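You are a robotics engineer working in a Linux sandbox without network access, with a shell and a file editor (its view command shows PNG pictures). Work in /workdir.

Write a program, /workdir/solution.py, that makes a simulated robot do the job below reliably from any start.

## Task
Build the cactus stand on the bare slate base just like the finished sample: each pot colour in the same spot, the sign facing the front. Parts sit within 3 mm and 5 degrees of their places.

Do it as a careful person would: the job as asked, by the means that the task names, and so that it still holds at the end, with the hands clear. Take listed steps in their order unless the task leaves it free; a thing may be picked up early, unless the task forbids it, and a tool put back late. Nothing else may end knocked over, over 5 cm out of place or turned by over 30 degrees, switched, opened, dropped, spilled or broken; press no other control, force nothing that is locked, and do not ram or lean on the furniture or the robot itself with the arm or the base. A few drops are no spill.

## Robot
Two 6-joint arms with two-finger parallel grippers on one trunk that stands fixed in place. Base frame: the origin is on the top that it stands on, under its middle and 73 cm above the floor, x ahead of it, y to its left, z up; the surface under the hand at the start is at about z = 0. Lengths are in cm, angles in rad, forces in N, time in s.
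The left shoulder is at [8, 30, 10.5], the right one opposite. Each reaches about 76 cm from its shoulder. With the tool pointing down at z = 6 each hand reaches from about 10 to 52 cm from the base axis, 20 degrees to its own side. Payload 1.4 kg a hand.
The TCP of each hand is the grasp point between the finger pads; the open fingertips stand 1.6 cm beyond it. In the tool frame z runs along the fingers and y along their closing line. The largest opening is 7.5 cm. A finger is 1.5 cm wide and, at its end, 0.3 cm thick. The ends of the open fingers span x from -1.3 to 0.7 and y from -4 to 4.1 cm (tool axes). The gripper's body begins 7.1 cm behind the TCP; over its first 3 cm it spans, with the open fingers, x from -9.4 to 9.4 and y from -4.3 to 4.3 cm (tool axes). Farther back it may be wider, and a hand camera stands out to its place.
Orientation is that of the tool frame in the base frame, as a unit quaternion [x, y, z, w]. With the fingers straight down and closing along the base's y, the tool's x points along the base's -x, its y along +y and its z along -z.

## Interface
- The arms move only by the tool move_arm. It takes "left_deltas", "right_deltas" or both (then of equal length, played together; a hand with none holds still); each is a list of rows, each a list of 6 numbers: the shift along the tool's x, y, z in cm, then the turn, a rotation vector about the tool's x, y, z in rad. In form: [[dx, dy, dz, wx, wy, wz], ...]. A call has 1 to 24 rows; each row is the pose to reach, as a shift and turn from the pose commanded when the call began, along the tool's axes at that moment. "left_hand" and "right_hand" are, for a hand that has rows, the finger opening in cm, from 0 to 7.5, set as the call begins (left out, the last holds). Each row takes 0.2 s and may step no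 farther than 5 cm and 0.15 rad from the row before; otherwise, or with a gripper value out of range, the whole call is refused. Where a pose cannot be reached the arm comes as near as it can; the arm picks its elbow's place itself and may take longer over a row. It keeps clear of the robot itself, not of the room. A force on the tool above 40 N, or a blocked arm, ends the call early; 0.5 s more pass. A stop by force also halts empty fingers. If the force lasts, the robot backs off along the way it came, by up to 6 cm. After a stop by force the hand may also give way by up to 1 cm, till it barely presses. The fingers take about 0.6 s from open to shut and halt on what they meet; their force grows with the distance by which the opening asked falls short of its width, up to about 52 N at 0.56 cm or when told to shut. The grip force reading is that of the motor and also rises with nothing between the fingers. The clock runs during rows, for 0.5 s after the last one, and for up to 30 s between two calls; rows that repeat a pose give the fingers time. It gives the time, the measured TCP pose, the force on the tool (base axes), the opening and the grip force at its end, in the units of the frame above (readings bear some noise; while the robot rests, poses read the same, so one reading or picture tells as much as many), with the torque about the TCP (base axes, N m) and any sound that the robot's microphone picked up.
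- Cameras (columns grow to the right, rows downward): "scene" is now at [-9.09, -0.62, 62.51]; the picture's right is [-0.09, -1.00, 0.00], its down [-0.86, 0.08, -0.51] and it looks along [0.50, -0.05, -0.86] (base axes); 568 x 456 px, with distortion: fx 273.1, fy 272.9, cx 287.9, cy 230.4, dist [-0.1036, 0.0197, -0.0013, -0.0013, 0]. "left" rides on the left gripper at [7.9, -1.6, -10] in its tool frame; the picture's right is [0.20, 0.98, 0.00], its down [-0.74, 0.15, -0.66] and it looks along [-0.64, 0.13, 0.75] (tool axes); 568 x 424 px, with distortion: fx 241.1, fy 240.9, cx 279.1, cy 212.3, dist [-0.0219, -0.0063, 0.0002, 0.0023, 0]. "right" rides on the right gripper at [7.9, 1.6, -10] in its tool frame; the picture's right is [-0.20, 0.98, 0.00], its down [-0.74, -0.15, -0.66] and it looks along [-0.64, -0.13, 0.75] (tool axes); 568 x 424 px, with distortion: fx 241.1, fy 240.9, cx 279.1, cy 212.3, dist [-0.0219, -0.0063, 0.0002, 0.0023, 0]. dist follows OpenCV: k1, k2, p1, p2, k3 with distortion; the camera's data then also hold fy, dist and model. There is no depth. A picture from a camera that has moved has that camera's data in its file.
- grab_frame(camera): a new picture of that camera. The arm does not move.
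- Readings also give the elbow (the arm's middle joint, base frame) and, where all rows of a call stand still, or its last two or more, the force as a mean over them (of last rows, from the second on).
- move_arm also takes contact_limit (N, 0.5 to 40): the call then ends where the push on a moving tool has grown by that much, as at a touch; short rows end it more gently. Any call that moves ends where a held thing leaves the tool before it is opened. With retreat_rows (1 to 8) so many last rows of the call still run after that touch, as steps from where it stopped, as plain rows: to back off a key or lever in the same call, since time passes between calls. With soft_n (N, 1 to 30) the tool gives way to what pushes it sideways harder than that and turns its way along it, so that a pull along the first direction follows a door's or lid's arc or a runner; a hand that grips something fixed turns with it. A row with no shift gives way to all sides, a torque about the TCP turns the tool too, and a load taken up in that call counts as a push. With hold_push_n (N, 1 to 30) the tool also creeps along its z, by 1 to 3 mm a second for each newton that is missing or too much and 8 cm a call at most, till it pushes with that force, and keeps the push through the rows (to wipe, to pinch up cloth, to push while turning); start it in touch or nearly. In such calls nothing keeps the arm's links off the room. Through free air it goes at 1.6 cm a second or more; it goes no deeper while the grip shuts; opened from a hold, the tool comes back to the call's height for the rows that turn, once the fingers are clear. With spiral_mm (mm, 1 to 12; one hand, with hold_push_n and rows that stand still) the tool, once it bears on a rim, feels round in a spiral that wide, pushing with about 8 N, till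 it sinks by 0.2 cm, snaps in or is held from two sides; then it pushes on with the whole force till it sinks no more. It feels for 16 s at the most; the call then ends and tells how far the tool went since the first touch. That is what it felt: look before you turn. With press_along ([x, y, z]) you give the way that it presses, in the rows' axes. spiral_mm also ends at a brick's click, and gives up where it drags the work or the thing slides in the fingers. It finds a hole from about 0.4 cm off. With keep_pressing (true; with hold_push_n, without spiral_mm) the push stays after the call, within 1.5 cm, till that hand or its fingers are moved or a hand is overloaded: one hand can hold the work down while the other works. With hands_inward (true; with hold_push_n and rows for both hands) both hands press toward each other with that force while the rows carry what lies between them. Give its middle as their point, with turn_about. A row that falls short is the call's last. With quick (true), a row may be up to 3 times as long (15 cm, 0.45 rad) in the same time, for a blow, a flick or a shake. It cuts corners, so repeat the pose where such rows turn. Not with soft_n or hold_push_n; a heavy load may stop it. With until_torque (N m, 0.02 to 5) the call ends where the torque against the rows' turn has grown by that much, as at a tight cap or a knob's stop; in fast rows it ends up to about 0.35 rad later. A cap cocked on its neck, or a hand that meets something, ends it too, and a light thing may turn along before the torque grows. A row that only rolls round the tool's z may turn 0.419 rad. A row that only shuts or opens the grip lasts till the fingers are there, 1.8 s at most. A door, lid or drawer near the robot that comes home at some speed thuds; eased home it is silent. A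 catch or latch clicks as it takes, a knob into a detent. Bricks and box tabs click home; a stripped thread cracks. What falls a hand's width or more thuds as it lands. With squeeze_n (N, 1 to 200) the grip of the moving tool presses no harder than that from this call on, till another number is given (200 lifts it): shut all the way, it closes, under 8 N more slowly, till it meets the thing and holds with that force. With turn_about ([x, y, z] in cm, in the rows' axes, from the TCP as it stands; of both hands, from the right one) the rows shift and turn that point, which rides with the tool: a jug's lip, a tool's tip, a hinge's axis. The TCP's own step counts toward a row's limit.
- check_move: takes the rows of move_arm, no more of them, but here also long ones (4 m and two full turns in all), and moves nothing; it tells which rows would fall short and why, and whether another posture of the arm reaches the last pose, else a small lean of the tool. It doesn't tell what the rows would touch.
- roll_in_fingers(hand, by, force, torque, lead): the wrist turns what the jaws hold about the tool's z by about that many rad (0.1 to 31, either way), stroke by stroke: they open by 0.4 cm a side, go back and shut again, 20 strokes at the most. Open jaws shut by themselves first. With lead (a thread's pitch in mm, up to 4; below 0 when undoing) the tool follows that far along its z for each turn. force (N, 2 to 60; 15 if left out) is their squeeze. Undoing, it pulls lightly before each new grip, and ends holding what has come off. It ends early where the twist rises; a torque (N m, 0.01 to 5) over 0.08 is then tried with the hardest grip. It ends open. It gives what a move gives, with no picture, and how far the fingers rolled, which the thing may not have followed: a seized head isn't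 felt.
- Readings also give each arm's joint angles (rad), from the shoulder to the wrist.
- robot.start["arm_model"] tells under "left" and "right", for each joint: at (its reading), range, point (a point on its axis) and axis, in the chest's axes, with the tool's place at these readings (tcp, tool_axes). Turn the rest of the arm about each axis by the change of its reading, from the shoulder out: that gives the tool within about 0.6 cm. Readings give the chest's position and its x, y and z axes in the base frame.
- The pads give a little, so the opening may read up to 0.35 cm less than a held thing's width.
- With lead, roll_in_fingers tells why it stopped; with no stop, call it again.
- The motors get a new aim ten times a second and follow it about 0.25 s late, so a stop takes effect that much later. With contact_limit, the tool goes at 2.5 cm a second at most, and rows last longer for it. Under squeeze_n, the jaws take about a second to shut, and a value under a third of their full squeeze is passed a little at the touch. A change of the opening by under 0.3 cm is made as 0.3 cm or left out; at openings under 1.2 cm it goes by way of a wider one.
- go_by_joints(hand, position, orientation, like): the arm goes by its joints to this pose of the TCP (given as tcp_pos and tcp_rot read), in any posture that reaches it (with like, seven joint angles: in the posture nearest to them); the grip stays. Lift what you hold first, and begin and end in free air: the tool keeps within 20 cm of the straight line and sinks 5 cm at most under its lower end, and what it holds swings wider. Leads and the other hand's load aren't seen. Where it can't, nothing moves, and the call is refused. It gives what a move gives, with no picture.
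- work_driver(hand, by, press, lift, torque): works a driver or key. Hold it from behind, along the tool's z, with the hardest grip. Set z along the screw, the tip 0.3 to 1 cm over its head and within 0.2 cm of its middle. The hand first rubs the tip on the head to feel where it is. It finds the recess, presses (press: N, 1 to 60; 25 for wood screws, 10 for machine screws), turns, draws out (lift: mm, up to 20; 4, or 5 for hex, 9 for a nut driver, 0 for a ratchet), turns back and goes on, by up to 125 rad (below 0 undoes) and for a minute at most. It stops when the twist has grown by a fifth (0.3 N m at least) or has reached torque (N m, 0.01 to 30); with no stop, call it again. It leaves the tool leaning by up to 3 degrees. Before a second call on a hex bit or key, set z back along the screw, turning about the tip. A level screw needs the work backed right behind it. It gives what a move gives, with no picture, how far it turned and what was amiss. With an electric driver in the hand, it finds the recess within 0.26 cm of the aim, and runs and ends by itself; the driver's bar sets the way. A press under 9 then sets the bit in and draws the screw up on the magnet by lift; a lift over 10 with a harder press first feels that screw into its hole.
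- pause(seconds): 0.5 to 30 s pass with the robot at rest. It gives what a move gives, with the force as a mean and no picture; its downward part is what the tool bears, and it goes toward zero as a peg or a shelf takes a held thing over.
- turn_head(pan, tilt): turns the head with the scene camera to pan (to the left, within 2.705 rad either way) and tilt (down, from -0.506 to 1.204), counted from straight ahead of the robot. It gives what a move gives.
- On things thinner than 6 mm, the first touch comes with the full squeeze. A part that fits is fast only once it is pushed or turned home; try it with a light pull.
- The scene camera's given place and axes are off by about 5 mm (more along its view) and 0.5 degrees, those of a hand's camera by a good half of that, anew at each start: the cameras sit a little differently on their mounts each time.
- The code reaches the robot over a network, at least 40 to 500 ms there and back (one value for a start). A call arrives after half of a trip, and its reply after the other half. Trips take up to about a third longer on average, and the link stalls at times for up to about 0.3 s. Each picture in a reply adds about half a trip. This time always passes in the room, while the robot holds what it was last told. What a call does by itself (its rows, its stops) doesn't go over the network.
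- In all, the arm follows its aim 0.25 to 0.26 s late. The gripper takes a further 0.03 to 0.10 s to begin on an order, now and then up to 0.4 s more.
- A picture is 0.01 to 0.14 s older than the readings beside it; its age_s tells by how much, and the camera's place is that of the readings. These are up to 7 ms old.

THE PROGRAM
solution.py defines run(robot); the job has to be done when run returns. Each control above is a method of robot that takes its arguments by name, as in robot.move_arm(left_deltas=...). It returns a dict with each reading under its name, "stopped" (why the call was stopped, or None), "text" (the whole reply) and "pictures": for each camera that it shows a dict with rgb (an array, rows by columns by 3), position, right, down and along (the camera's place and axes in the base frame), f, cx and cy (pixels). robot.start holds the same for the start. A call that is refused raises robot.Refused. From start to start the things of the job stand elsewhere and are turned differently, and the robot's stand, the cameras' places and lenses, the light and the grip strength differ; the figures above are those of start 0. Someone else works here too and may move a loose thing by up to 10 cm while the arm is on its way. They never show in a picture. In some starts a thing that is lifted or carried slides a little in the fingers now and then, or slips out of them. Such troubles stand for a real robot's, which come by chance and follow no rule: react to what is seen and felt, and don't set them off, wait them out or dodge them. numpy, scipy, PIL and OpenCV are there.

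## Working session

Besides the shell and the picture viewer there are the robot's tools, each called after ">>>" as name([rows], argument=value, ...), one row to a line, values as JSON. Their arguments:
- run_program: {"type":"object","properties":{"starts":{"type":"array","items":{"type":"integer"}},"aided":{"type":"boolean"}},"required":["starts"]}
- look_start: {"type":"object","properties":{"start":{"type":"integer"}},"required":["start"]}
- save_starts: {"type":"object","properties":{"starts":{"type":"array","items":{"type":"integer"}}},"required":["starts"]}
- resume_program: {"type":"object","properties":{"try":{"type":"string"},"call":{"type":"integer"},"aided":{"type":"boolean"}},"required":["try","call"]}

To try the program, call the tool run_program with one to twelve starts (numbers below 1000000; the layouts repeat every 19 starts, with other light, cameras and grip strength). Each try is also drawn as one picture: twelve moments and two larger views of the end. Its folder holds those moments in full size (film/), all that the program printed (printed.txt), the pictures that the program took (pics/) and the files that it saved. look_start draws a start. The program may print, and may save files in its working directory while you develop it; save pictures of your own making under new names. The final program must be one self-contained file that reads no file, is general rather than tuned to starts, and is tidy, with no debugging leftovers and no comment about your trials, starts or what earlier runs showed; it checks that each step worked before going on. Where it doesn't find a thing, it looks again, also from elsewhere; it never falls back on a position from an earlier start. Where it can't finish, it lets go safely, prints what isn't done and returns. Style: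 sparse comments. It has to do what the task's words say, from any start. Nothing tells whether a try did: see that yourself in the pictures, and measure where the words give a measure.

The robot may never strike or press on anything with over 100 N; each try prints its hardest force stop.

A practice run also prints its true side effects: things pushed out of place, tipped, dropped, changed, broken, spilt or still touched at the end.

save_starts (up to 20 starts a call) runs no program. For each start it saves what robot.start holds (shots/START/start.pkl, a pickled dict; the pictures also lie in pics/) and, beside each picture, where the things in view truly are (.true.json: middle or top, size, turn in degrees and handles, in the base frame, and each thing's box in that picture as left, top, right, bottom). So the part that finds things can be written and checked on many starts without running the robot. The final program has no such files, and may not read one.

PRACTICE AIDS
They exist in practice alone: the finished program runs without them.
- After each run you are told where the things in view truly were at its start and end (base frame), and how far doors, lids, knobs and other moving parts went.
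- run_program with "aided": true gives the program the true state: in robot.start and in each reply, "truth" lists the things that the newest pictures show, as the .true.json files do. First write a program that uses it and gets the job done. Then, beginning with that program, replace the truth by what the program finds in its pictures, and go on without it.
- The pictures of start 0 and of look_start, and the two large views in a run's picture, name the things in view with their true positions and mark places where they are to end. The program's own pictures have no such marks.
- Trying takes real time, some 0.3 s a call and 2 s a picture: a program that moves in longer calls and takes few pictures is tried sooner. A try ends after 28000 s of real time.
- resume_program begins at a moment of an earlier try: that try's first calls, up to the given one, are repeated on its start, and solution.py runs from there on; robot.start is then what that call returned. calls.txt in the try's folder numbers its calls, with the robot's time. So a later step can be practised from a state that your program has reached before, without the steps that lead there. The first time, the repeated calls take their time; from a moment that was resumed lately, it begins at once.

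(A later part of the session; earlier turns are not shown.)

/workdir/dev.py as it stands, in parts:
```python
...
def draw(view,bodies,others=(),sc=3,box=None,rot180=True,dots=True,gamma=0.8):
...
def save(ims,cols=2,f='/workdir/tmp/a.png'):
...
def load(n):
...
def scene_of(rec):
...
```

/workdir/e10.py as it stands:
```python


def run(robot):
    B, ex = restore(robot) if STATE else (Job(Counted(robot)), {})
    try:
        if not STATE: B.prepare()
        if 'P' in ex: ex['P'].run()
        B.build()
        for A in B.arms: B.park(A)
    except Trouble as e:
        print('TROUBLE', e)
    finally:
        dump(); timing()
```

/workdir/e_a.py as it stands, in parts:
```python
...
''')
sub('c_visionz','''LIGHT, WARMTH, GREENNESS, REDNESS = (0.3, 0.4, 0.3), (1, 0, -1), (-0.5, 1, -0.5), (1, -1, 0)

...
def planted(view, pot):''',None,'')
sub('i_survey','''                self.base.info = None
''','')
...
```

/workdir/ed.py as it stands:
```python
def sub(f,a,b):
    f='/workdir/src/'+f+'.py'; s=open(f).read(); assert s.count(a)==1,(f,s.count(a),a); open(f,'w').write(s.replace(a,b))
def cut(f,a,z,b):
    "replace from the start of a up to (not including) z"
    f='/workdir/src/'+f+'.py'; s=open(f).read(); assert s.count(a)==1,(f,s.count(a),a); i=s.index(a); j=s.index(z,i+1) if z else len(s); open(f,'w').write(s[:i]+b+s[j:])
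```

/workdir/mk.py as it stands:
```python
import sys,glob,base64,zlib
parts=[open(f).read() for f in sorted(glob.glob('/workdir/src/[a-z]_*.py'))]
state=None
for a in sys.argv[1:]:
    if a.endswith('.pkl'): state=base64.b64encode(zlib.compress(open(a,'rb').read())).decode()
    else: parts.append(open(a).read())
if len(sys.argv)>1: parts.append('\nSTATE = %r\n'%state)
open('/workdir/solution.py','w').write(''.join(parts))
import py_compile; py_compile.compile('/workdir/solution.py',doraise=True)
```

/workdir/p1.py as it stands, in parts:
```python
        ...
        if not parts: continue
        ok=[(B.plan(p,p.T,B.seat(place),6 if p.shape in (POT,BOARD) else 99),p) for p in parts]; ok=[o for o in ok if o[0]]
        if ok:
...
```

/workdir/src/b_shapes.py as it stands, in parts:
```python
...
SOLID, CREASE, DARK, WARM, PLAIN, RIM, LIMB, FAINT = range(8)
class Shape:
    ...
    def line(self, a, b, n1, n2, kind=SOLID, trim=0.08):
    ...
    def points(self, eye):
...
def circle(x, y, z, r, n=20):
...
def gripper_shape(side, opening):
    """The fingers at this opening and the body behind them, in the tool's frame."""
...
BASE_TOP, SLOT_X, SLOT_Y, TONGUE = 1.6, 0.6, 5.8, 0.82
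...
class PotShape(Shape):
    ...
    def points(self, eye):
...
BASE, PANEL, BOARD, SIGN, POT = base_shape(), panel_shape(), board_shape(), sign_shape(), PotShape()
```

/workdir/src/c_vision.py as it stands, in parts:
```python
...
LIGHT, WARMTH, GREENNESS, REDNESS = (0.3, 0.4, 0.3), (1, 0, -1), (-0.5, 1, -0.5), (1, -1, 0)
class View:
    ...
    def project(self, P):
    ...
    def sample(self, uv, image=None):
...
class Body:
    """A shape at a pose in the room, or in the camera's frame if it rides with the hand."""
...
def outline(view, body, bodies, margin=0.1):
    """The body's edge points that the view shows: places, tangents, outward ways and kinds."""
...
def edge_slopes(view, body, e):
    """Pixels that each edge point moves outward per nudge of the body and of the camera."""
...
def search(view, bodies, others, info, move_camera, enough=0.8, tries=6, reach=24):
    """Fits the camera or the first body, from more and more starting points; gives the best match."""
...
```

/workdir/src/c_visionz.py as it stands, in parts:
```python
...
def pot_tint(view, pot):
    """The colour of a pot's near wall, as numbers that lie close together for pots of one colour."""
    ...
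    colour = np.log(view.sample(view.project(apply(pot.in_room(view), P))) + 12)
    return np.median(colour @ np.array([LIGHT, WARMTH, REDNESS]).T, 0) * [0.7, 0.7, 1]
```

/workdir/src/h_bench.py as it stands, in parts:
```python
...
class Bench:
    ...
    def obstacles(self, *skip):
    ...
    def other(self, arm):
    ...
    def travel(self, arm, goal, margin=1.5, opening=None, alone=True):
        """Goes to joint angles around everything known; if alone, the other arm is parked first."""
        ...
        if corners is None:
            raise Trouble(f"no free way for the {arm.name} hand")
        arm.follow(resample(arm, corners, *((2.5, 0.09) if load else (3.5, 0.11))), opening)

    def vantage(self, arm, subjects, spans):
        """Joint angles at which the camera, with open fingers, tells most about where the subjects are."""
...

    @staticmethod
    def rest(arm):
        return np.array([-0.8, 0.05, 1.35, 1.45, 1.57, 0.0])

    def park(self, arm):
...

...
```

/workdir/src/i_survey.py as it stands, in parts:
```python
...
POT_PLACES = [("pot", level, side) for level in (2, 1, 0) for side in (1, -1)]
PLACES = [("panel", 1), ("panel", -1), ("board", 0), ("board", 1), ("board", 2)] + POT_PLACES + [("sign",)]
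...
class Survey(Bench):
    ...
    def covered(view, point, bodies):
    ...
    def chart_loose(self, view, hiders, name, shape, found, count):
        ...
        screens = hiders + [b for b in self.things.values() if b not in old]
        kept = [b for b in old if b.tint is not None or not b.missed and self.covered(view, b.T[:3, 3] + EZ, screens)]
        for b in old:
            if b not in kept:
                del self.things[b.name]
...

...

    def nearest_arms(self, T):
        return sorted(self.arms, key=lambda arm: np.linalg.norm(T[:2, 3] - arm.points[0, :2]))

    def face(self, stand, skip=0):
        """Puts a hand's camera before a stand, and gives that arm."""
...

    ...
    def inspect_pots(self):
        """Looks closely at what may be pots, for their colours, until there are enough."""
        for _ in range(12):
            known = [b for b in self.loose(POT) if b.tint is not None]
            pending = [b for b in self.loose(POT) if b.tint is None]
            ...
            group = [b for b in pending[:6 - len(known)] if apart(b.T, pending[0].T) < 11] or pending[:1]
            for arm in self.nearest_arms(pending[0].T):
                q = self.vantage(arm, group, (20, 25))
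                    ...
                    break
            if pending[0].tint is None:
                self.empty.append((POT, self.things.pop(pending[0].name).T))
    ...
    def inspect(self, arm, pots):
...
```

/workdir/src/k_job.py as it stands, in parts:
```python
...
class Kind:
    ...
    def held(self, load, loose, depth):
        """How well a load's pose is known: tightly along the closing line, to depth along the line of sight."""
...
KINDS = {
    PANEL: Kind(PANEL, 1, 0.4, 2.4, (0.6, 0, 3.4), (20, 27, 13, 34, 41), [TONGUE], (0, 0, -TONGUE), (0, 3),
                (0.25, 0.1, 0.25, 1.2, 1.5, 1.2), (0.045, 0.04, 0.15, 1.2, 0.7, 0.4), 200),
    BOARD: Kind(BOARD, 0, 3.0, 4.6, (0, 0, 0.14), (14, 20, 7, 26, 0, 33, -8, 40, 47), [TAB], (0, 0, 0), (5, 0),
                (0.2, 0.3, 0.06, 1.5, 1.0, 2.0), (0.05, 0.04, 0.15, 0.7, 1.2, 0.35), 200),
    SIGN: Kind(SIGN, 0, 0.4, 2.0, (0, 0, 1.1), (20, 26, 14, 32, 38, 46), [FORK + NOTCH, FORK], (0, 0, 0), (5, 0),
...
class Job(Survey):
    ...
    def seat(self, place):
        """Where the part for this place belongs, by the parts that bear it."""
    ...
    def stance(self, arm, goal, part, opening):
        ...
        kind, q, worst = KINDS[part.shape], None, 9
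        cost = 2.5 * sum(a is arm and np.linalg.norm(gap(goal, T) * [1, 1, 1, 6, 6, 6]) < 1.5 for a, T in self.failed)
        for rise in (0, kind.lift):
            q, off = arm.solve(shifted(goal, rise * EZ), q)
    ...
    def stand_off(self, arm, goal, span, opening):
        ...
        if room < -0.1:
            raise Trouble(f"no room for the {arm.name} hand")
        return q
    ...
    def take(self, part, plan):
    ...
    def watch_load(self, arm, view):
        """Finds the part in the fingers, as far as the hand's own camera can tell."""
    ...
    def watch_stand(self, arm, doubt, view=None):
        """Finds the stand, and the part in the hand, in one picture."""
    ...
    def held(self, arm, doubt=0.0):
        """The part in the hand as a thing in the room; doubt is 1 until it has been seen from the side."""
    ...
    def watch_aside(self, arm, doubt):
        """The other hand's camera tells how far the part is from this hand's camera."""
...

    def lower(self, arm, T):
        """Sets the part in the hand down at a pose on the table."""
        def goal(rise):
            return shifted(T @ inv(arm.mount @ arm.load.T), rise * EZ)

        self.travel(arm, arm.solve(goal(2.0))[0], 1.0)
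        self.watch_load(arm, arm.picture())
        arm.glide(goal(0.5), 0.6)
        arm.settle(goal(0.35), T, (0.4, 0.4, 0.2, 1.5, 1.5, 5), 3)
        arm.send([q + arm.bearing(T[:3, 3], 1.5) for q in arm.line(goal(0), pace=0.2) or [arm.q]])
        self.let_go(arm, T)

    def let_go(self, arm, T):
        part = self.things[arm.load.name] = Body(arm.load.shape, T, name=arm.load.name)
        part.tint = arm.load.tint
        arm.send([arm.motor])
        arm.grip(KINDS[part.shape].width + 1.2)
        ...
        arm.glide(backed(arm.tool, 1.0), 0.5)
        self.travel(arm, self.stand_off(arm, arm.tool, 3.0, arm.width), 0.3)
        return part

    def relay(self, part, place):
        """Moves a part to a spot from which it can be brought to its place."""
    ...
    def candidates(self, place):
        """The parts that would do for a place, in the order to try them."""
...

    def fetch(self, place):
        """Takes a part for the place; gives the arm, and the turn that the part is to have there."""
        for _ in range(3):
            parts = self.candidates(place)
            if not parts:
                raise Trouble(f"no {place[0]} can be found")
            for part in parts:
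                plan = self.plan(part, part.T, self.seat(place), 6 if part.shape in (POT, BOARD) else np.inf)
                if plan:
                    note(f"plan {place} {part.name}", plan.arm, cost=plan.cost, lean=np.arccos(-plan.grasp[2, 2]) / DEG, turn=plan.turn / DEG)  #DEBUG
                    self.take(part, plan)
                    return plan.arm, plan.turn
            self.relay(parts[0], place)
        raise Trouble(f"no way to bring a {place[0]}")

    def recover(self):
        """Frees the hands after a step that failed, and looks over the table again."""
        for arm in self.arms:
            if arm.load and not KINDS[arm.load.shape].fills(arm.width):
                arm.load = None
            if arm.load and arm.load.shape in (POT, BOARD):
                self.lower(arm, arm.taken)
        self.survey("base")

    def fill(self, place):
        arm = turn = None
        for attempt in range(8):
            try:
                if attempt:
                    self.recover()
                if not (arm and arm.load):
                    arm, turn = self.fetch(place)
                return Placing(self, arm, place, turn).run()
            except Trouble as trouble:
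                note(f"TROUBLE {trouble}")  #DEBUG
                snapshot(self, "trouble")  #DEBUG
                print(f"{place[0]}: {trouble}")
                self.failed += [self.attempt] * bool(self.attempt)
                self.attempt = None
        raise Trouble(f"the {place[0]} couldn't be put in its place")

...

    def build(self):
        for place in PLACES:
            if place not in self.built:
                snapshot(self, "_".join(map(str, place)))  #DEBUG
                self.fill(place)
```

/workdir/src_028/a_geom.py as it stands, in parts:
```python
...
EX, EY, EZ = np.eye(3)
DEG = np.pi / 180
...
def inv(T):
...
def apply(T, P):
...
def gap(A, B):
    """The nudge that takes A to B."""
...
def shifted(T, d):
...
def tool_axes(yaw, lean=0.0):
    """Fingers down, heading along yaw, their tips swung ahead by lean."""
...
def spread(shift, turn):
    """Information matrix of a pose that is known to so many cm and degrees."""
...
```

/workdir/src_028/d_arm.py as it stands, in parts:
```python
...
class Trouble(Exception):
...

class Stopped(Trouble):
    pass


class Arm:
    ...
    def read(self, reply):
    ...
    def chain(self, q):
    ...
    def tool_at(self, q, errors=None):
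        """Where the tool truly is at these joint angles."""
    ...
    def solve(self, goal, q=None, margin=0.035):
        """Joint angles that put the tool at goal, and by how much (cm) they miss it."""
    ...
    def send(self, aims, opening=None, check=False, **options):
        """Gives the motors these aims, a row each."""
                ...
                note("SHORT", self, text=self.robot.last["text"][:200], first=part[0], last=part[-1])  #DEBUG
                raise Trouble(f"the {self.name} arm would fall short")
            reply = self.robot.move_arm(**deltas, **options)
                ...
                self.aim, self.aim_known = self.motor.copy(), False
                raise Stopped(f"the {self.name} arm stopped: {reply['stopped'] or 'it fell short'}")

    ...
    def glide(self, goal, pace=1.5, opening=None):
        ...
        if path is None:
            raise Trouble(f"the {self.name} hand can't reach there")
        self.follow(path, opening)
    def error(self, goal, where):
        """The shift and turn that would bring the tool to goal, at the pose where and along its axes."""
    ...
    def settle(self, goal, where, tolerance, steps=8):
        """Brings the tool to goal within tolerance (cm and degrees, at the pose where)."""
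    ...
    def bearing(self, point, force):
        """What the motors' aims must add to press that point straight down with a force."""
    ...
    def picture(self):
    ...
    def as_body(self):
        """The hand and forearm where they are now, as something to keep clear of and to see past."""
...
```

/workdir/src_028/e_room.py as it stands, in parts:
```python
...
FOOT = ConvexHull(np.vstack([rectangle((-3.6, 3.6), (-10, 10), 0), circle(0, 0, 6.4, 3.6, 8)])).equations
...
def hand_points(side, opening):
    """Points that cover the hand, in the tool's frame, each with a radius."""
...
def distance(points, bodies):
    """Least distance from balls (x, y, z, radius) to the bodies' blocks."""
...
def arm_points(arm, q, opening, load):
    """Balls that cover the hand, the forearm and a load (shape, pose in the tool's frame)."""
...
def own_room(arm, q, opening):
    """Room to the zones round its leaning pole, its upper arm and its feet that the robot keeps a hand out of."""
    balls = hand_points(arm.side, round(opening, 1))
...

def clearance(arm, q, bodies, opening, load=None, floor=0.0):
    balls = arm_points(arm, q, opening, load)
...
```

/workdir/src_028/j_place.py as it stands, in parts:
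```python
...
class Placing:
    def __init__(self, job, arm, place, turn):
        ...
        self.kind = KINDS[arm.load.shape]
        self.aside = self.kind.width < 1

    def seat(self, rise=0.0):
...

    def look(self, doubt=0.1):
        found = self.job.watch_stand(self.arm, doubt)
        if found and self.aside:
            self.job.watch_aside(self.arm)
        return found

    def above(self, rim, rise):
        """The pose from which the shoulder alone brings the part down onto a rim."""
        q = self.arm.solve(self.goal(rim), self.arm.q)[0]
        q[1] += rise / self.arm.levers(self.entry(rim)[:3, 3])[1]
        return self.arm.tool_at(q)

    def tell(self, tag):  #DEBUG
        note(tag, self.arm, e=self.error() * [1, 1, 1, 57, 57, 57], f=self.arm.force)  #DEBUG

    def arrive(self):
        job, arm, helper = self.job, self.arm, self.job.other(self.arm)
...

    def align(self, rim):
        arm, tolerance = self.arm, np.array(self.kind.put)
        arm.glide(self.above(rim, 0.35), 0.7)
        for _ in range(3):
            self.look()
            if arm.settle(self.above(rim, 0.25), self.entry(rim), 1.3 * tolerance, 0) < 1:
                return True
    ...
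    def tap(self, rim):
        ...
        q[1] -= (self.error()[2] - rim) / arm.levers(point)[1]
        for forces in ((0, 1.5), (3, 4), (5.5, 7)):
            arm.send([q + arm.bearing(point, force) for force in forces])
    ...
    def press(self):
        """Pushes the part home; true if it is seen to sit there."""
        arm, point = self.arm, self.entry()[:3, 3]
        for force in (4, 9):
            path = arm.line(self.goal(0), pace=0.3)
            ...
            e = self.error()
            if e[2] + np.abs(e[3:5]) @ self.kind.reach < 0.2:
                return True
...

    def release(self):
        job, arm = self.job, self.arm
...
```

View /workdir/tmp/a.png

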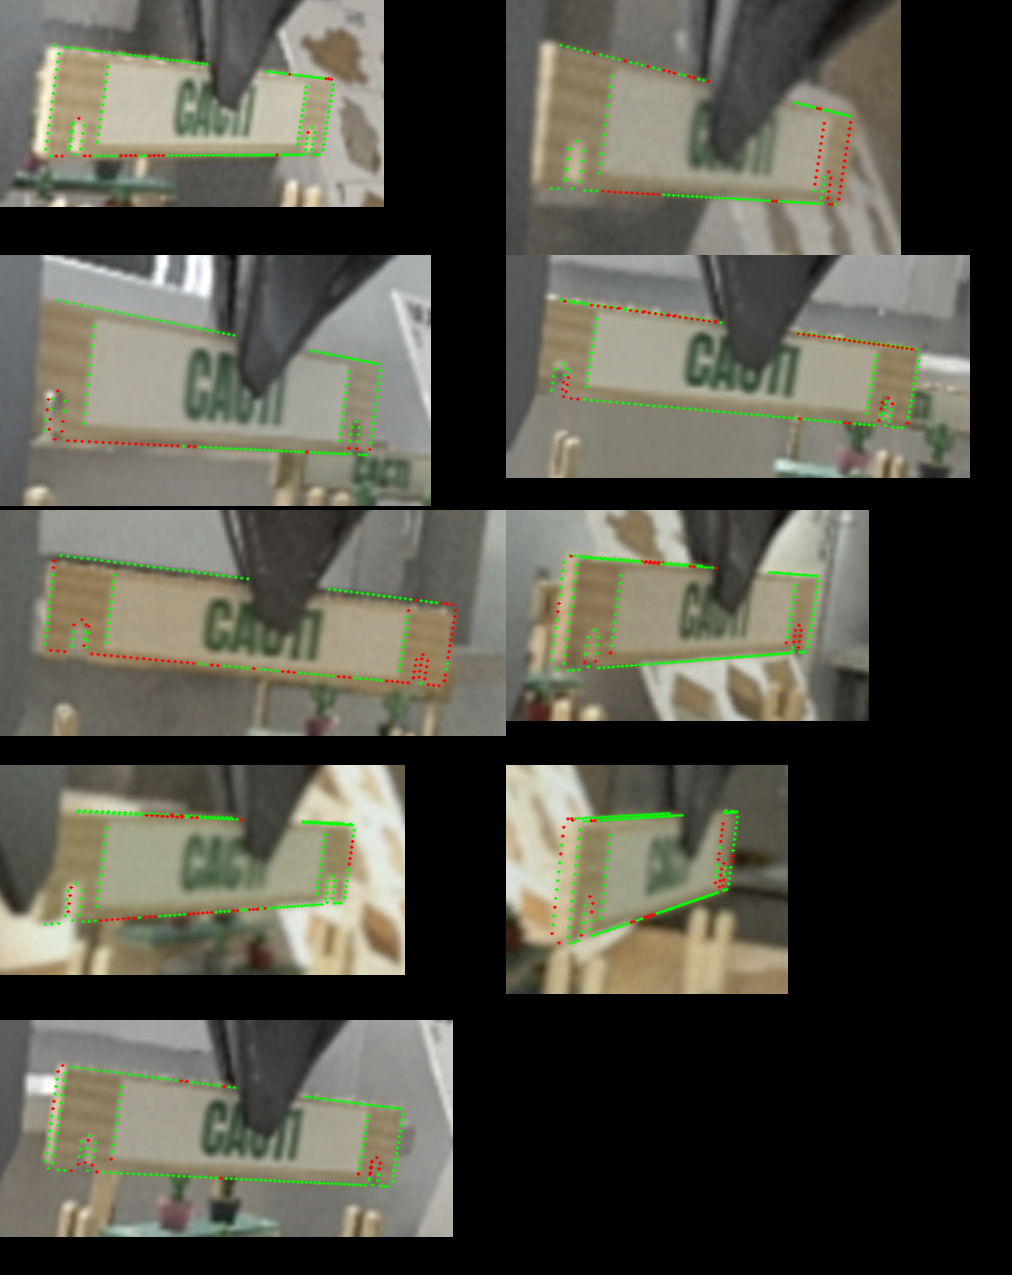

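```bash
cd /workdir && cat > t12.py <<'E'
exec(open('/workdir/dev.py').read())
for s in (95,97,106,108,109,99,98,103):
    L=load('028_start%d'%s); tint={}; out=[]
    for r in L:
        if r['tag'].startswith('inspect') and r['kw']['score']>.55 and r['kw']['planted']>.2: tint[r['tag'][8:]]=r['kw']['tint']
        if r['tag'].startswith('part pot') and r['kw']['score']>.55:
            v,bs,G=scene_of(r); t=pot_tint(v,bs[0]); n=bs[0].name
            d={k:np.linalg.norm(t-x) for k,x in tint.items()}; own=d.pop(n); out.append('%.2f/%.2f'%(own,min(d.values())))
    print(s,*out)
E
python t12.py
```

```text
95 0.14/0.46 0.19/0.43 0.24/0.42 0.03/0.39 0.06/0.41 0.09/0.48 0.03/0.58 0.11/0.58 0.11/0.53 0.15/0.55 0.14/0.62 0.10/0.48 0.14/0.52 0.08/0.40 0.12/0.52 0.04/0.56 0.08/0.56
97 0.23/0.63 0.13/0.55 0.08/0.49 0.11/0.52 0.10/0.57 0.17/0.65 0.02/0.55 0.13/0.52 0.14/0.52 0.32/0.51 0.22/0.60 0.23/0.64 0.06/0.59 0.18/0.54 0.18/0.51 0.16/0.43 0.21/0.54 0.34/0.62
106 0.37/0.42 0.17/0.47 0.14/0.49 0.25/0.44 0.24/0.49 0.27/0.53 0.04/0.42 0.07/0.45 0.12/0.51 0.03/0.60 0.12/0.56 0.33/0.54 0.09/0.37 0.03/0.46 0.16/0.54 0.06/0.51 0.07/0.51 0.12/0.48 0.09/0.45 0.08/0.11 0.20/0.14 0.11/0.06
108 0.04/0.44 0.07/0.42 0.14/0.39 0.12/0.46 0.06/0.54 0.09/0.55 0.07/0.58 0.13/0.56 0.30/0.49 0.08/0.41 0.09/0.46 0.09/0.37 0.04/0.46 0.09/0.54 0.04/0.54 0.11/0.54 0.12/0.53 0.11/0.42 0.14/0.43 0.19/0.49
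109 0.40/0.40 0.44/0.42 0.45/0.38 0.53/0.39 0.35/0.43 0.49/0.41 0.34/0.42 0.31/0.41 0.55/0.54 0.57/0.66 0.57/0.67 0.60/0.68 0.05/0.72 0.02/0.75 0.15/0.88 0.35/0.65 0.39/0.68 0.47/0.61 0.38/0.71 0.38/0.78 0.49/0.87 0.33/0.55 0.25/0.58 0.33/0.55 0.08/0.52 0.19/0.66 0.24/0.71
99 0.16/0.51 0.17/0.49 0.27/0.39 0.01/0.36 0.01/0.37 0.06/0.39 0.07/0.62 0.05/0.62 0.01/0.62 0.07/0.60 0.16/0.58 0.14/0.66 0.14/0.50 0.13/0.49 0.14/0.49 0.34/0.63 0.26/0.62 0.35/0.64
98 0.09/0.05 0.19/0.17 0.10/0.05 0.10/0.07 0.16/0.15 0.31/0.23 0.16/0.46 0.19/0.51 0.22/0.56 0.12/0.47 0.07/0.51 0.29/0.32 0.15/0.49 0.20/0.58 0.34/0.66
103 0.21/0.51 0.10/0.40 0.11/0.37 0.26/0.45 0.25/0.42 0.23/0.42 0.01/0.40 0.12/0.49 0.16/0.53 0.05/0.58 0.08/0.55 0.11/0.52 0.12/0.36 0.09/0.49 0.19/0.58 0.08/0.46 0.12/0.47 0.12/0.50 0.25/0.42 0.25/0.48 0.27/0.53
```

```bash
cd /workdir && cat > t13.py <<'E'
exec(open('/workdir/dev.py').read())
M=np.array([LIGHT,WARMTH,REDNESS]).T*[0.7,0.7,1]
for s in (109,97,106,99,95):
    L=load('028_start%d'%s); ref={}
    for a in ('left','right'):
        c=[]
        for r in L:
            if r['tag']=='calibrate' and r['arm']==a and r['kw']['score']>.7:
                v,bs,G=scene_of(r); P=apply(bs[0].T,np.vstack([circle(.5,0,BASE_TOP,k,12) for k in (2,4)]))
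                c.append(np.median(np.log(v.sample(v.project(P))+12),0)@M)
        ref[a]=np.median(c,0); print(s,a,ref[a],np.std(c,0))
    T={}
    for r in L:
        if r['tag'].startswith('inspect') and r['kw']['score']>.55 and r['kw']['planted']>.2 or r['tag'].startswith('part pot') and r['kw']['score']>.55:
            v,bs,G=scene_of(r); T.setdefault(bs[0].name,{}).setdefault(r['arm'],[]).append(pot_tint(v,bs[0]))
    for n,d in T.items():
        if len(d)>1: print('   ',n,np.mean(d['left'],0)-np.mean(d['right'],0),'ref',ref['left']-ref['right'])
    print([ (r['arm'],r['kw']['tints'].round(2).tolist()) for r in L if r['tag']=='sample'])
E
python t13.py
```

```text
109 left [ 3.679 -0.005 -0.009] [0.034 0.002 0.001]
109 right [3.682 0.001 0.001] [0.061 0.003 0.004]
    pot 6 [-0.002  0.18   0.159] ref [-0.004 -0.006 -0.011]
    pot 7 [-0.379  0.015 -0.159] ref [-0.004 -0.006 -0.011]
[('right', [[3.06, 0.21, 0.35], [2.59, -0.02, -0.19], [3.24, 0.06, -0.03], [2.71, 0.56, 0.64], [2.81, -0.56, -0.46], [2.98, 0.7, 0.11]])]
97 left [ 3.661 -0.037 -0.029] [0.035 0.004 0.004]
97 right [3.615 0.009 0.004] [0.06  0.004 0.003]
    pot 6 [-0.141 -0.161 -0.108] ref [ 0.047 -0.046 -0.034]
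    pot 10 [ 0.109 -0.076 -0.039] ref [ 0.047 -0.046 -0.034]
[('right', [[2.86, 0.22, 0.36], [2.4, -0.01, -0.16], [3.07, 0.09, 0.01], [2.55, 0.66, 0.73], [2.7, -0.52, -0.43], [2.95, 0.65, 0.11]])]
106 left [ 3.601 -0.064 -0.046] [0.058 0.004 0.004]
106 right [ 3.605 -0.055 -0.039] [0.067 0.004 0.004]
    pot 11 [ 0.038 -0.077 -0.014] ref [-0.004 -0.009 -0.007]
    pot 22 [-0.103 -0.043 -0.014] ref [-0.004 -0.009 -0.007]
[('right', [[3.07, 0.15, 0.29], [2.65, -0.05, -0.19], [3.24, -0.01, -0.09], [2.75, 0.5, 0.56], [2.9, -0.5, -0.35], [3.12, 0.65, 0.1]])]
99 left [ 3.428 -0.01  -0.037] [0.033 0.003 0.004]
99 right [3.512 0.052 0.02 ] [0.054 0.004 0.004]
    pot 6 [-0.172 -0.051 -0.071] ref [-0.084 -0.062 -0.056]
    pot 11 [-0.301 -0.091 -0.034] ref [-0.084 -0.062 -0.056]
[('right', [[3.02, 0.32, 0.43], [2.6, 0.09, -0.06], [3.24, 0.15, 0.06], [2.61, 0.83, 0.88], [2.83, -0.47, -0.36], [2.96, 0.96, 0.23]])]
95 left [ 3.725 -0.038 -0.018] [0.049 0.004 0.003]
95 right [ 3.701 -0.065 -0.044] [0.046 0.004 0.002]
    pot 9 [-0.121  0.044 -0.057] ref [0.023 0.027 0.025]
[('right', [[3.1, 0.17, 0.32], [2.61, -0.12, -0.21], [3.32, -0.01, -0.06], [2.76, 0.55, 0.7], [2.84, -0.62, -0.48], [3.08, 0.55, 0.07]])]
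```

```bash
cd /workdir && cat > t14.py <<'E'
exec(open('/workdir/dev.py').read())
L=load('028_start109'); ims=[]
for i,r in enumerate(L):
    if r['tag'].startswith('inspect') and r['kw']['score']>.55 and r['kw']['planted']>.2 or r['tag'].startswith('part pot') and r['kw']['score']>.55 and abs(r['kw']['d'][0])+abs(r['kw']['d'][1])>0.2:
        v,bs,G=scene_of(r); im=draw(v,bs,[G],sc=4,box='auto',dots=False,gamma=1); im=cv2.resize(im,(200,200)); t=pot_tint(v,bs[0])
        cv2.putText(im,f"{r['tag'][:3]} {bs[0].name[4:]} {r['arm'][0]}",(2,14),0,.5,(255,255,0),1); cv2.putText(im,'%.2f %.2f %.2f'%tuple(t),(2,194),0,.5,(255,255,0),1); ims.append((bs[0].name,i,im))
save([x[2] for x in sorted(ims,key=lambda x:x[:2])],7)
E
python t14.py
```

```text
(no output)
```

View /workdir/tmp/a.png

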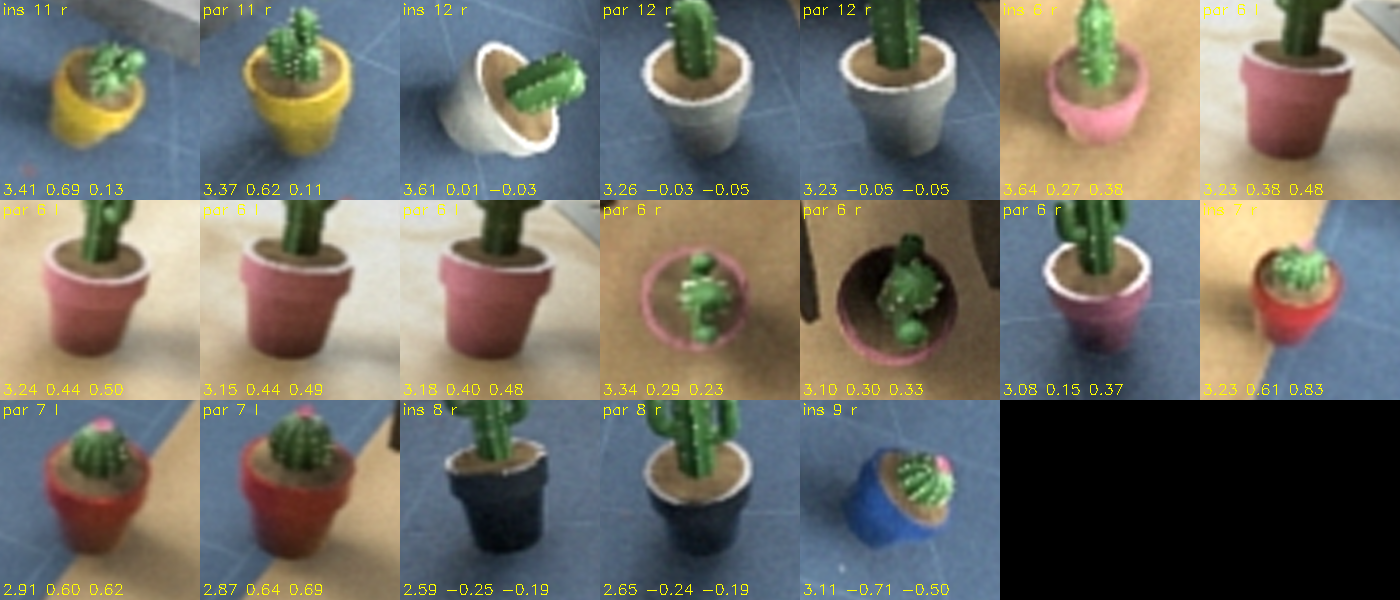

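```bash
cd /workdir && cat > e_c.py <<'E'
from ed import *
sub('c_visionz','* [0.7, 0.7, 1]','* [0.5, 0.7, 1]')
sub('d_arm','''class Stopped(Trouble):
    pass
''','''class Blocked(Trouble):
    """The hand can't be brought there that way."""
''')
sub('d_arm','raise Stopped(','raise Trouble(')
sub('d_arm','raise Trouble(f"the {self.name} arm would fall short")','raise Blocked(f"the {self.name} arm would fall short")')
sub('d_arm','''raise Trouble(f"the {self.name} hand can't reach there")''','''raise Blocked(f"the {self.name} hand can't reach there")''')
sub('h_bench','raise Trouble(f"no free way','raise Blocked(f"no free way')
sub('k_job','raise Trouble(f"no room for','raise Blocked(f"no room for')
cut('e_room','    """Room to the zones round','def clearance','''    """Room to the zones round its leaning pole, its upper arms and its feet that the robot keeps a hand out of."""
    balls = hand_points(arm.side, round(opening, 1))
    T, _, joints = arm.chain(q)
    P, upper = apply(T, balls[:, :3]), joints[2] - joints[1]
    along = np.clip((P - joints[1]) @ upper / (upper @ upper), 0, 1)
    foot = (np.c_[P[:, 0], np.abs(P[:, 1]), P[:, 2]] - np.abs(joints[0]) * [1, 1, 0]) @ FOOT[:, :3].T + FOOT[:, 3]
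    return (np.min([np.hypot(P[:, 0] + 0.145 * P[:, 2], P[:, 1]) - 5.4,
                    np.linalg.norm(P - joints[1] - along[:, None] * upper, axis=1) - 4.85,
                    np.hypot(P[:, 0] - joints[0, 0] - 1.2, P[:, 1] + 1.05 * joints[0, 1]) - 5.9,
                    foot.max(1) - 2.0], 0) - balls[:, 3]).min()


''')
cut('h_bench','    def vantage(self','    @staticmethod\n    def rest','''    def vantages(self, arm, subjects, spans):
        """Joint angles at which the camera, with open fingers, tells where the subjects are, the best first."""
        partner = self.other(arm).as_body()
        fingers = Body(gripper_shape(arm.side, 7.5), inv(arm.mount), rides=True)
        scene = list(dict.fromkeys([fingers, partner, *subjects, *self.things.values()]))
        centre = np.mean([apply(b.T, b.shape.centre) for b in subjects], 0)
        away, view, found = centre - arm.points[0], copy.copy(arm.lens), []
        for turn, lean, span in itertools.product(range(-100, 101, 20), (15, 30, 45), spans):
            axes = tool_axes(np.arctan2(away[1], away[0]) + turn * DEG, lean * DEG)
            q, off = arm.solve(looking_at(arm, centre, axes, span, 16 * DEG), margin=0.08)
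            if off > 3 or clearance(arm, q, self.obstacles(), 7.5, floor=3) < 2.5 \\
                    or clearance(arm, q, [partner], 7.5) < 5:
                continue
            view.T, cost = arm.tool_at(q) @ arm.mount, 0.002 * np.abs(q - arm.q).max()
            for b in subjects:
                e = outline(view, b, scene, 0.5)
                J, weight = edge_slopes(view, b, e)[0], np.minimum(e["size"] / 3, 1.5) / (1 + 4 * (e["kind"] == CREASE))
                known = spread(1, 10) if b.info is None else b.info
                left = np.diag(np.linalg.inv(J.T @ (J * weight[:, None]) + known))
                cost += np.sqrt(left[:3].sum() + 16 * left[3:].sum() * (b.shape is not POT))
                if b.info is not None:
                    cost += 0.15 * (1 - len(J) / max(len(outline(view, b, [b])["P"]), 1))
            found.append((cost, q))
        return [q for _, q in sorted(found, key=lambda f: f[0])]

    def turn_to(self, arm, subjects, spans, tried):
        """Takes the camera to a view of the subjects that isn't among those tried; false if there is none."""
        fresh = (q for q in self.vantages(arm, subjects, spans)
                 if all(a is not arm or np.abs(q - old).max() > 0.25 for a, old in tried))
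        for q in itertools.islice(fresh, 4):
            tried.append((arm, q))
            with contextlib.suppress(Blocked):
                self.travel(arm, q, 2.5, 7.5, alone=False)
                return True
        return False

    def look_over(self, subjects, spans, tried):
        """Parks one arm and turns the other, the nearer if it can, to the subjects; gives that arm."""
        for arm in sorted(self.calibrated, key=lambda arm: np.linalg.norm(subjects[0].T[:3, 3] - arm.points[0])):
            self.park(self.other(arm))
            if self.turn_to(arm, subjects, spans, tried):
                return arm
        return None

''')
cut('i_survey','    def nearest_arms','    def face','')
cut('i_survey','            for arm in self.nearest_arms','            if pending[0].tint is None','''            arm = self.look_over(group, (20, 25), tried)
            if arm:
                self.inspect(arm, pending)
''')
sub('i_survey','''        for _ in range(12):
            known''','''        tried = []
        for _ in range(12):
            known''')
sub('i_survey','''        kept = [b for b in old if b.tint is not None or not b.missed and self.covered(view, b.T[:3, 3] + EZ, screens)]
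''','''        kept = [b for b in old if b.tint is not None or
                not b.missed and (b.T[2, 3] > 2 or self.covered(view, b.T[:3, 3] + EZ, screens))]
''')
# planning
cut('k_job','        cost = 2.5 * sum(a is arm','        for rise in (0, kind.lift)','''        cost = 0.02 * max(0, np.linalg.norm(goal[:2, 3] - arm.points[0, :2]) - 35)
        for T in (T for a, T in self.failed if a is arm):
            cost += 3 * np.exp(-np.sum((gap(goal, T) * [1, 1, 1, 6, 6, 6]) ** 2) / 8)
''')
cut('k_job','    def fetch(self, place):','    def recover','''    def fetch(self, place):
        """Takes a part for the place; gives the arm, and the turn that the part is to have there."""
        for _ in range(6):
            parts = self.candidates(place)
            if not parts:
                raise Trouble(f"no {place[0]} can be found")
            try:
                for part in parts:
                    plan = self.plan(part, part.T, self.seat(place), 7 if part.shape in (POT, BOARD) else np.inf)
                    if plan:
                        note(f"plan {place} {part.name}", plan.arm, cost=plan.cost, lean=np.arccos(-plan.grasp[2, 2]) / DEG, turn=plan.turn / DEG)  #DEBUG
                        self.take(part, plan)
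                        return plan.arm, plan.turn
                self.relay(parts[0], place)
            except Blocked:
                note("BLOCKED")  #DEBUG
                if any(arm.load for arm in self.arms):
                    raise
                self.failed.append(self.attempt)
        raise Trouble(f"no way to bring a {place[0]}")

    def seen_seated(self, arm, places):
        """Those of the places whose parts this hand's camera shows sitting in them."""
        view, good = arm.picture(), []
        for place in places if self.watch_stand(arm, 0.6, view) else ():
            part = self.built[place]
            seen = Body(part.shape, part.T.copy(), name=part.name)
            others = [arm.fingers()] + [b for b in self.things.values() if b is not part]
            score = search(view, [seen], others, spread(0.15, [2, 2, 0.01 if part.shape is POT else 1]), False, 0.75, 2, 14)
            off = gap(part.T, seen.T)
            if score > 0.55 and np.linalg.norm(off[:3]) < 0.3 and np.linalg.norm(off[3:]) < 4 * DEG:
                good.append(place)
            note("placed " + part.name, arm, view, [seen], ok=place in good, score=score, d=off * [1, 1, 1, 57, 57, 57], n=seen.shown)  #DEBUG
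        return good

    def confirm(self, places, arm=None):
        """Looks, from several sides if need be, whether parts sit in their places; any that doesn't is loose again."""
        tried = []
        for _ in range(4):
            arm = arm or self.look_over([self.built[place] for place in places], (20, 25, 30), tried)
            if not arm:
                break
            good = self.seen_seated(arm, places)
            places, arm = [place for place in places if place not in good], None
            if not places:
                return
        names = [self.built.pop(place).name for place in places]
        raise Trouble(f"not seen in its place: {', '.join(names)}")

''')
cut('k_job','    def build(self):',None,'''    def build(self):
        for _ in range(3):
            for place in PLACES:
                if place not in self.built:
                    snapshot(self, "_".join(map(str, place)))  #DEBUG
                    self.fill(place)
            snapshot(self, "end")  #DEBUG
            try:
                return self.confirm(POT_PLACES + [("sign",)])
            except Trouble as trouble:
                print(trouble)
''')
cut('k_job','    def lower(self, arm, T):','    def let_go','''    def lower(self, arm, T):
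        """Sets the part in the hand down at a pose on the table, or back into its slot."""
        def goal(rise):
            return shifted(T @ inv(arm.mount @ arm.load.T), rise * EZ)

        kind = KINDS[arm.load.shape]
        self.travel(arm, arm.solve(goal(kind.lift + 1))[0], 1.0)
        self.watch_load(arm, arm.picture())
        rise, tolerance = (kind.lift, kind.put) if kind.edge_on else (0.35, (0.4, 0.4, 0.2, 1.5, 1.5, 5))
        arm.glide(goal(rise + 0.15), 0.6)
        arm.settle(goal(rise), T, tolerance, 3)
        arm.send([q + arm.bearing(T[:3, 3], 1.5) for q in arm.line(goal(0), pace=0.2) or [arm.q]])
        self.let_go(arm, T)

''')
sub('k_job','''    def let_go(self, arm, T):
        part = self.things[arm.load.name] = Body(arm.load.shape, T, name=arm.load.name)
        part.tint = arm.load.tint
''','''    def let_go(self, arm, T, place=None):
        part = self.things[arm.load.name] = Body(arm.load.shape, T, name=arm.load.name)
        part.tint = arm.load.tint
        if place:
            self.built[place] = part
''')
sub('k_job','''arm.width), 0.3)
        return part
''','''arm.width), 0.3)
''')
sub('k_job','''                if not (arm and arm.load):
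                    arm, turn = self.fetch(place)''','''                if place in self.built:
                    return self.confirm([place])
                if not (arm and arm.load):
                    arm, turn = self.fetch(place)''')
# placing
sub('j_place','''        self.aside = self.kind.width < 1
''','''        self.helped, self.doubt, self.tried = False, 1.0, []
''')
cut('j_place','    def look(self','    def above','''    def look(self, doubt=0.1):
        job, arm = self.job, self.arm
        if not job.watch_stand(arm, doubt) and not job.watch_stand(arm, 1.0):
            raise Trouble("the stand isn't where it was")
        if self.helped:
            self.doubt = 0.0 if job.watch_aside(arm, self.doubt) else 1.0

    def call_helper(self):
        """Has the other hand look on from the side, from another place each time."""
        job, arm = self.job, self.arm
        if arm.load.shape is not BOARD:
            self.helped = job.turn_to(job.other(arm), [job.held(arm, 1), job.base], (19, 24, 30, 36), self.tried) or self.helped
            self.doubt = 0.0 if self.helped and job.watch_aside(arm, 1.0) else 1.0

''')
cut('j_place','    def arrive(self):','    def align','''    def check_room(self):
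        """A part that has shifted in the fingers may need the hand where there is no room for it."""
        arm = self.arm
        q, off = arm.solve(self.goal(0), arm.q)
        if off > 0.25 or distance(arm_points(arm, q, arm.width, None), self.job.obstacles()) < -0.15:
            raise Trouble(f"the {arm.load.name} has shifted in the fingers")

''')
sub('j_place','''        arm.glide(self.above(rim, 0.35), 0.7)
        for _ in range(3):
            self.look()
''','''        self.check_room()
        arm.glide(self.above(rim, 0.35), 0.7)
        for _ in range(3):
            self.look()
            self.check_room()
''')
sub('j_place','for forces in ((0, 1.5), (3, 4), (5.5, 7)):','for forces in [f for f in ((0, 1.5), (3, 4), (5.5, 7)) if f[1] <= self.kind.firm]:')
sub('j_place','for force in (4, 9):','for force, slack in ((0.45 * kind.firm, 0.2), (kind.firm, min(0.4, 0.45 * kind.rims[-1]))):')
sub('j_place','''        arm, point = self.arm, self.entry()[:3, 3]
''','''        arm, kind, point = self.arm, self.kind, self.entry()[:3, 3]
''')
sub('j_place','@ self.kind.reach < 0.2:','@ kind.reach < slack:')
cut('j_place','    def release(self):',None,'''    def rise_to(self, height):
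        if self.error()[2] < height - 0.25:
            self.arm.glide(shifted(self.arm.tool, (height - self.error()[2]) * EZ), 0.4)

    def insert(self):
        for attempt in range(12):
            rims = [rim for rim in self.kind.rims if self.error()[2] > rim - 0.45] or self.kind.rims[-1:]
            self.rise_to(rims[0] + 0.35)
            if attempt % 4 == 0:
                self.call_helper()
            if not attempt:  #DEBUG
                snapshot(self.job, "hover", P=self)  #DEBUG
            aligned = self.align(rims[0])
            self.tell("aligned")  #DEBUG
            if aligned and self.tap(rims[0]) and len(rims) == 1 and self.press():
                return
        raise Trouble(f"the {self.arm.load.name} doesn't go in")

    def run(self):
        job, arm = self.job, self.arm
        job.attempt = (arm, self.goal(0))
        job.travel(arm, arm.solve(self.goal(self.kind.rims[0] + 1.5))[0])
        self.look(1.0)
        try:
            self.insert()
        except Trouble:
            self.rise_to(self.kind.lift)
            raise
        job.let_go(arm, self.seat(), self.place)
        job.confirm([self.place], arm)
''')
E
python e_c.py && python mk.py x_dev.py e10.py && sed -i 's/6 if p.shape in/7 if p.shape in/' p1.py && (python p1.py 0 1 2 3 4 5 6 7 8 9 > tmp/p1a.txt 2>&1 & python p1.py 10 11 12 13 14 15 16 17 18 > tmp/p1b.txt 2>&1; wait; cat tmp/p1a.txt tmp/p1b.txt)
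```

```text
0 20 bo[ 8. -7.] r 3.8/26/4.6
1 25 
2 21 po[ 16. -28.] l 3.9/47/3.8
3 20 po[ 16. -26.] l 3.8/47/3.8
4 17 
5 21 po[ 13. -21.] r 4.0/0/3.8
6 21 bo[44. 14.] l 4.2/14/4.6
7 16 bo[45. 14.] l 3.5/14/4.6
8 15 po[ 12. -20.] l 7.0/35/3.8
9 17 
10 16 
11 60 po relay [ 14. -27.]| r 4.3/-28/3.8[ 24. -24.]
12 20 
13 26 po[ 17. -26.] l 3.1/29/3.8
14 56 po relay [ 14. -28.]| r 5.9/-28/3.0[ 21. -24.]
15 14 po[ 12. -20.] l 3.9/29/3.8
16 10 
17 20 bo[34. -2.] l 3.7/33/4.6|po[ 16. -26.] l 4.1/47/3.8
18 15 
```

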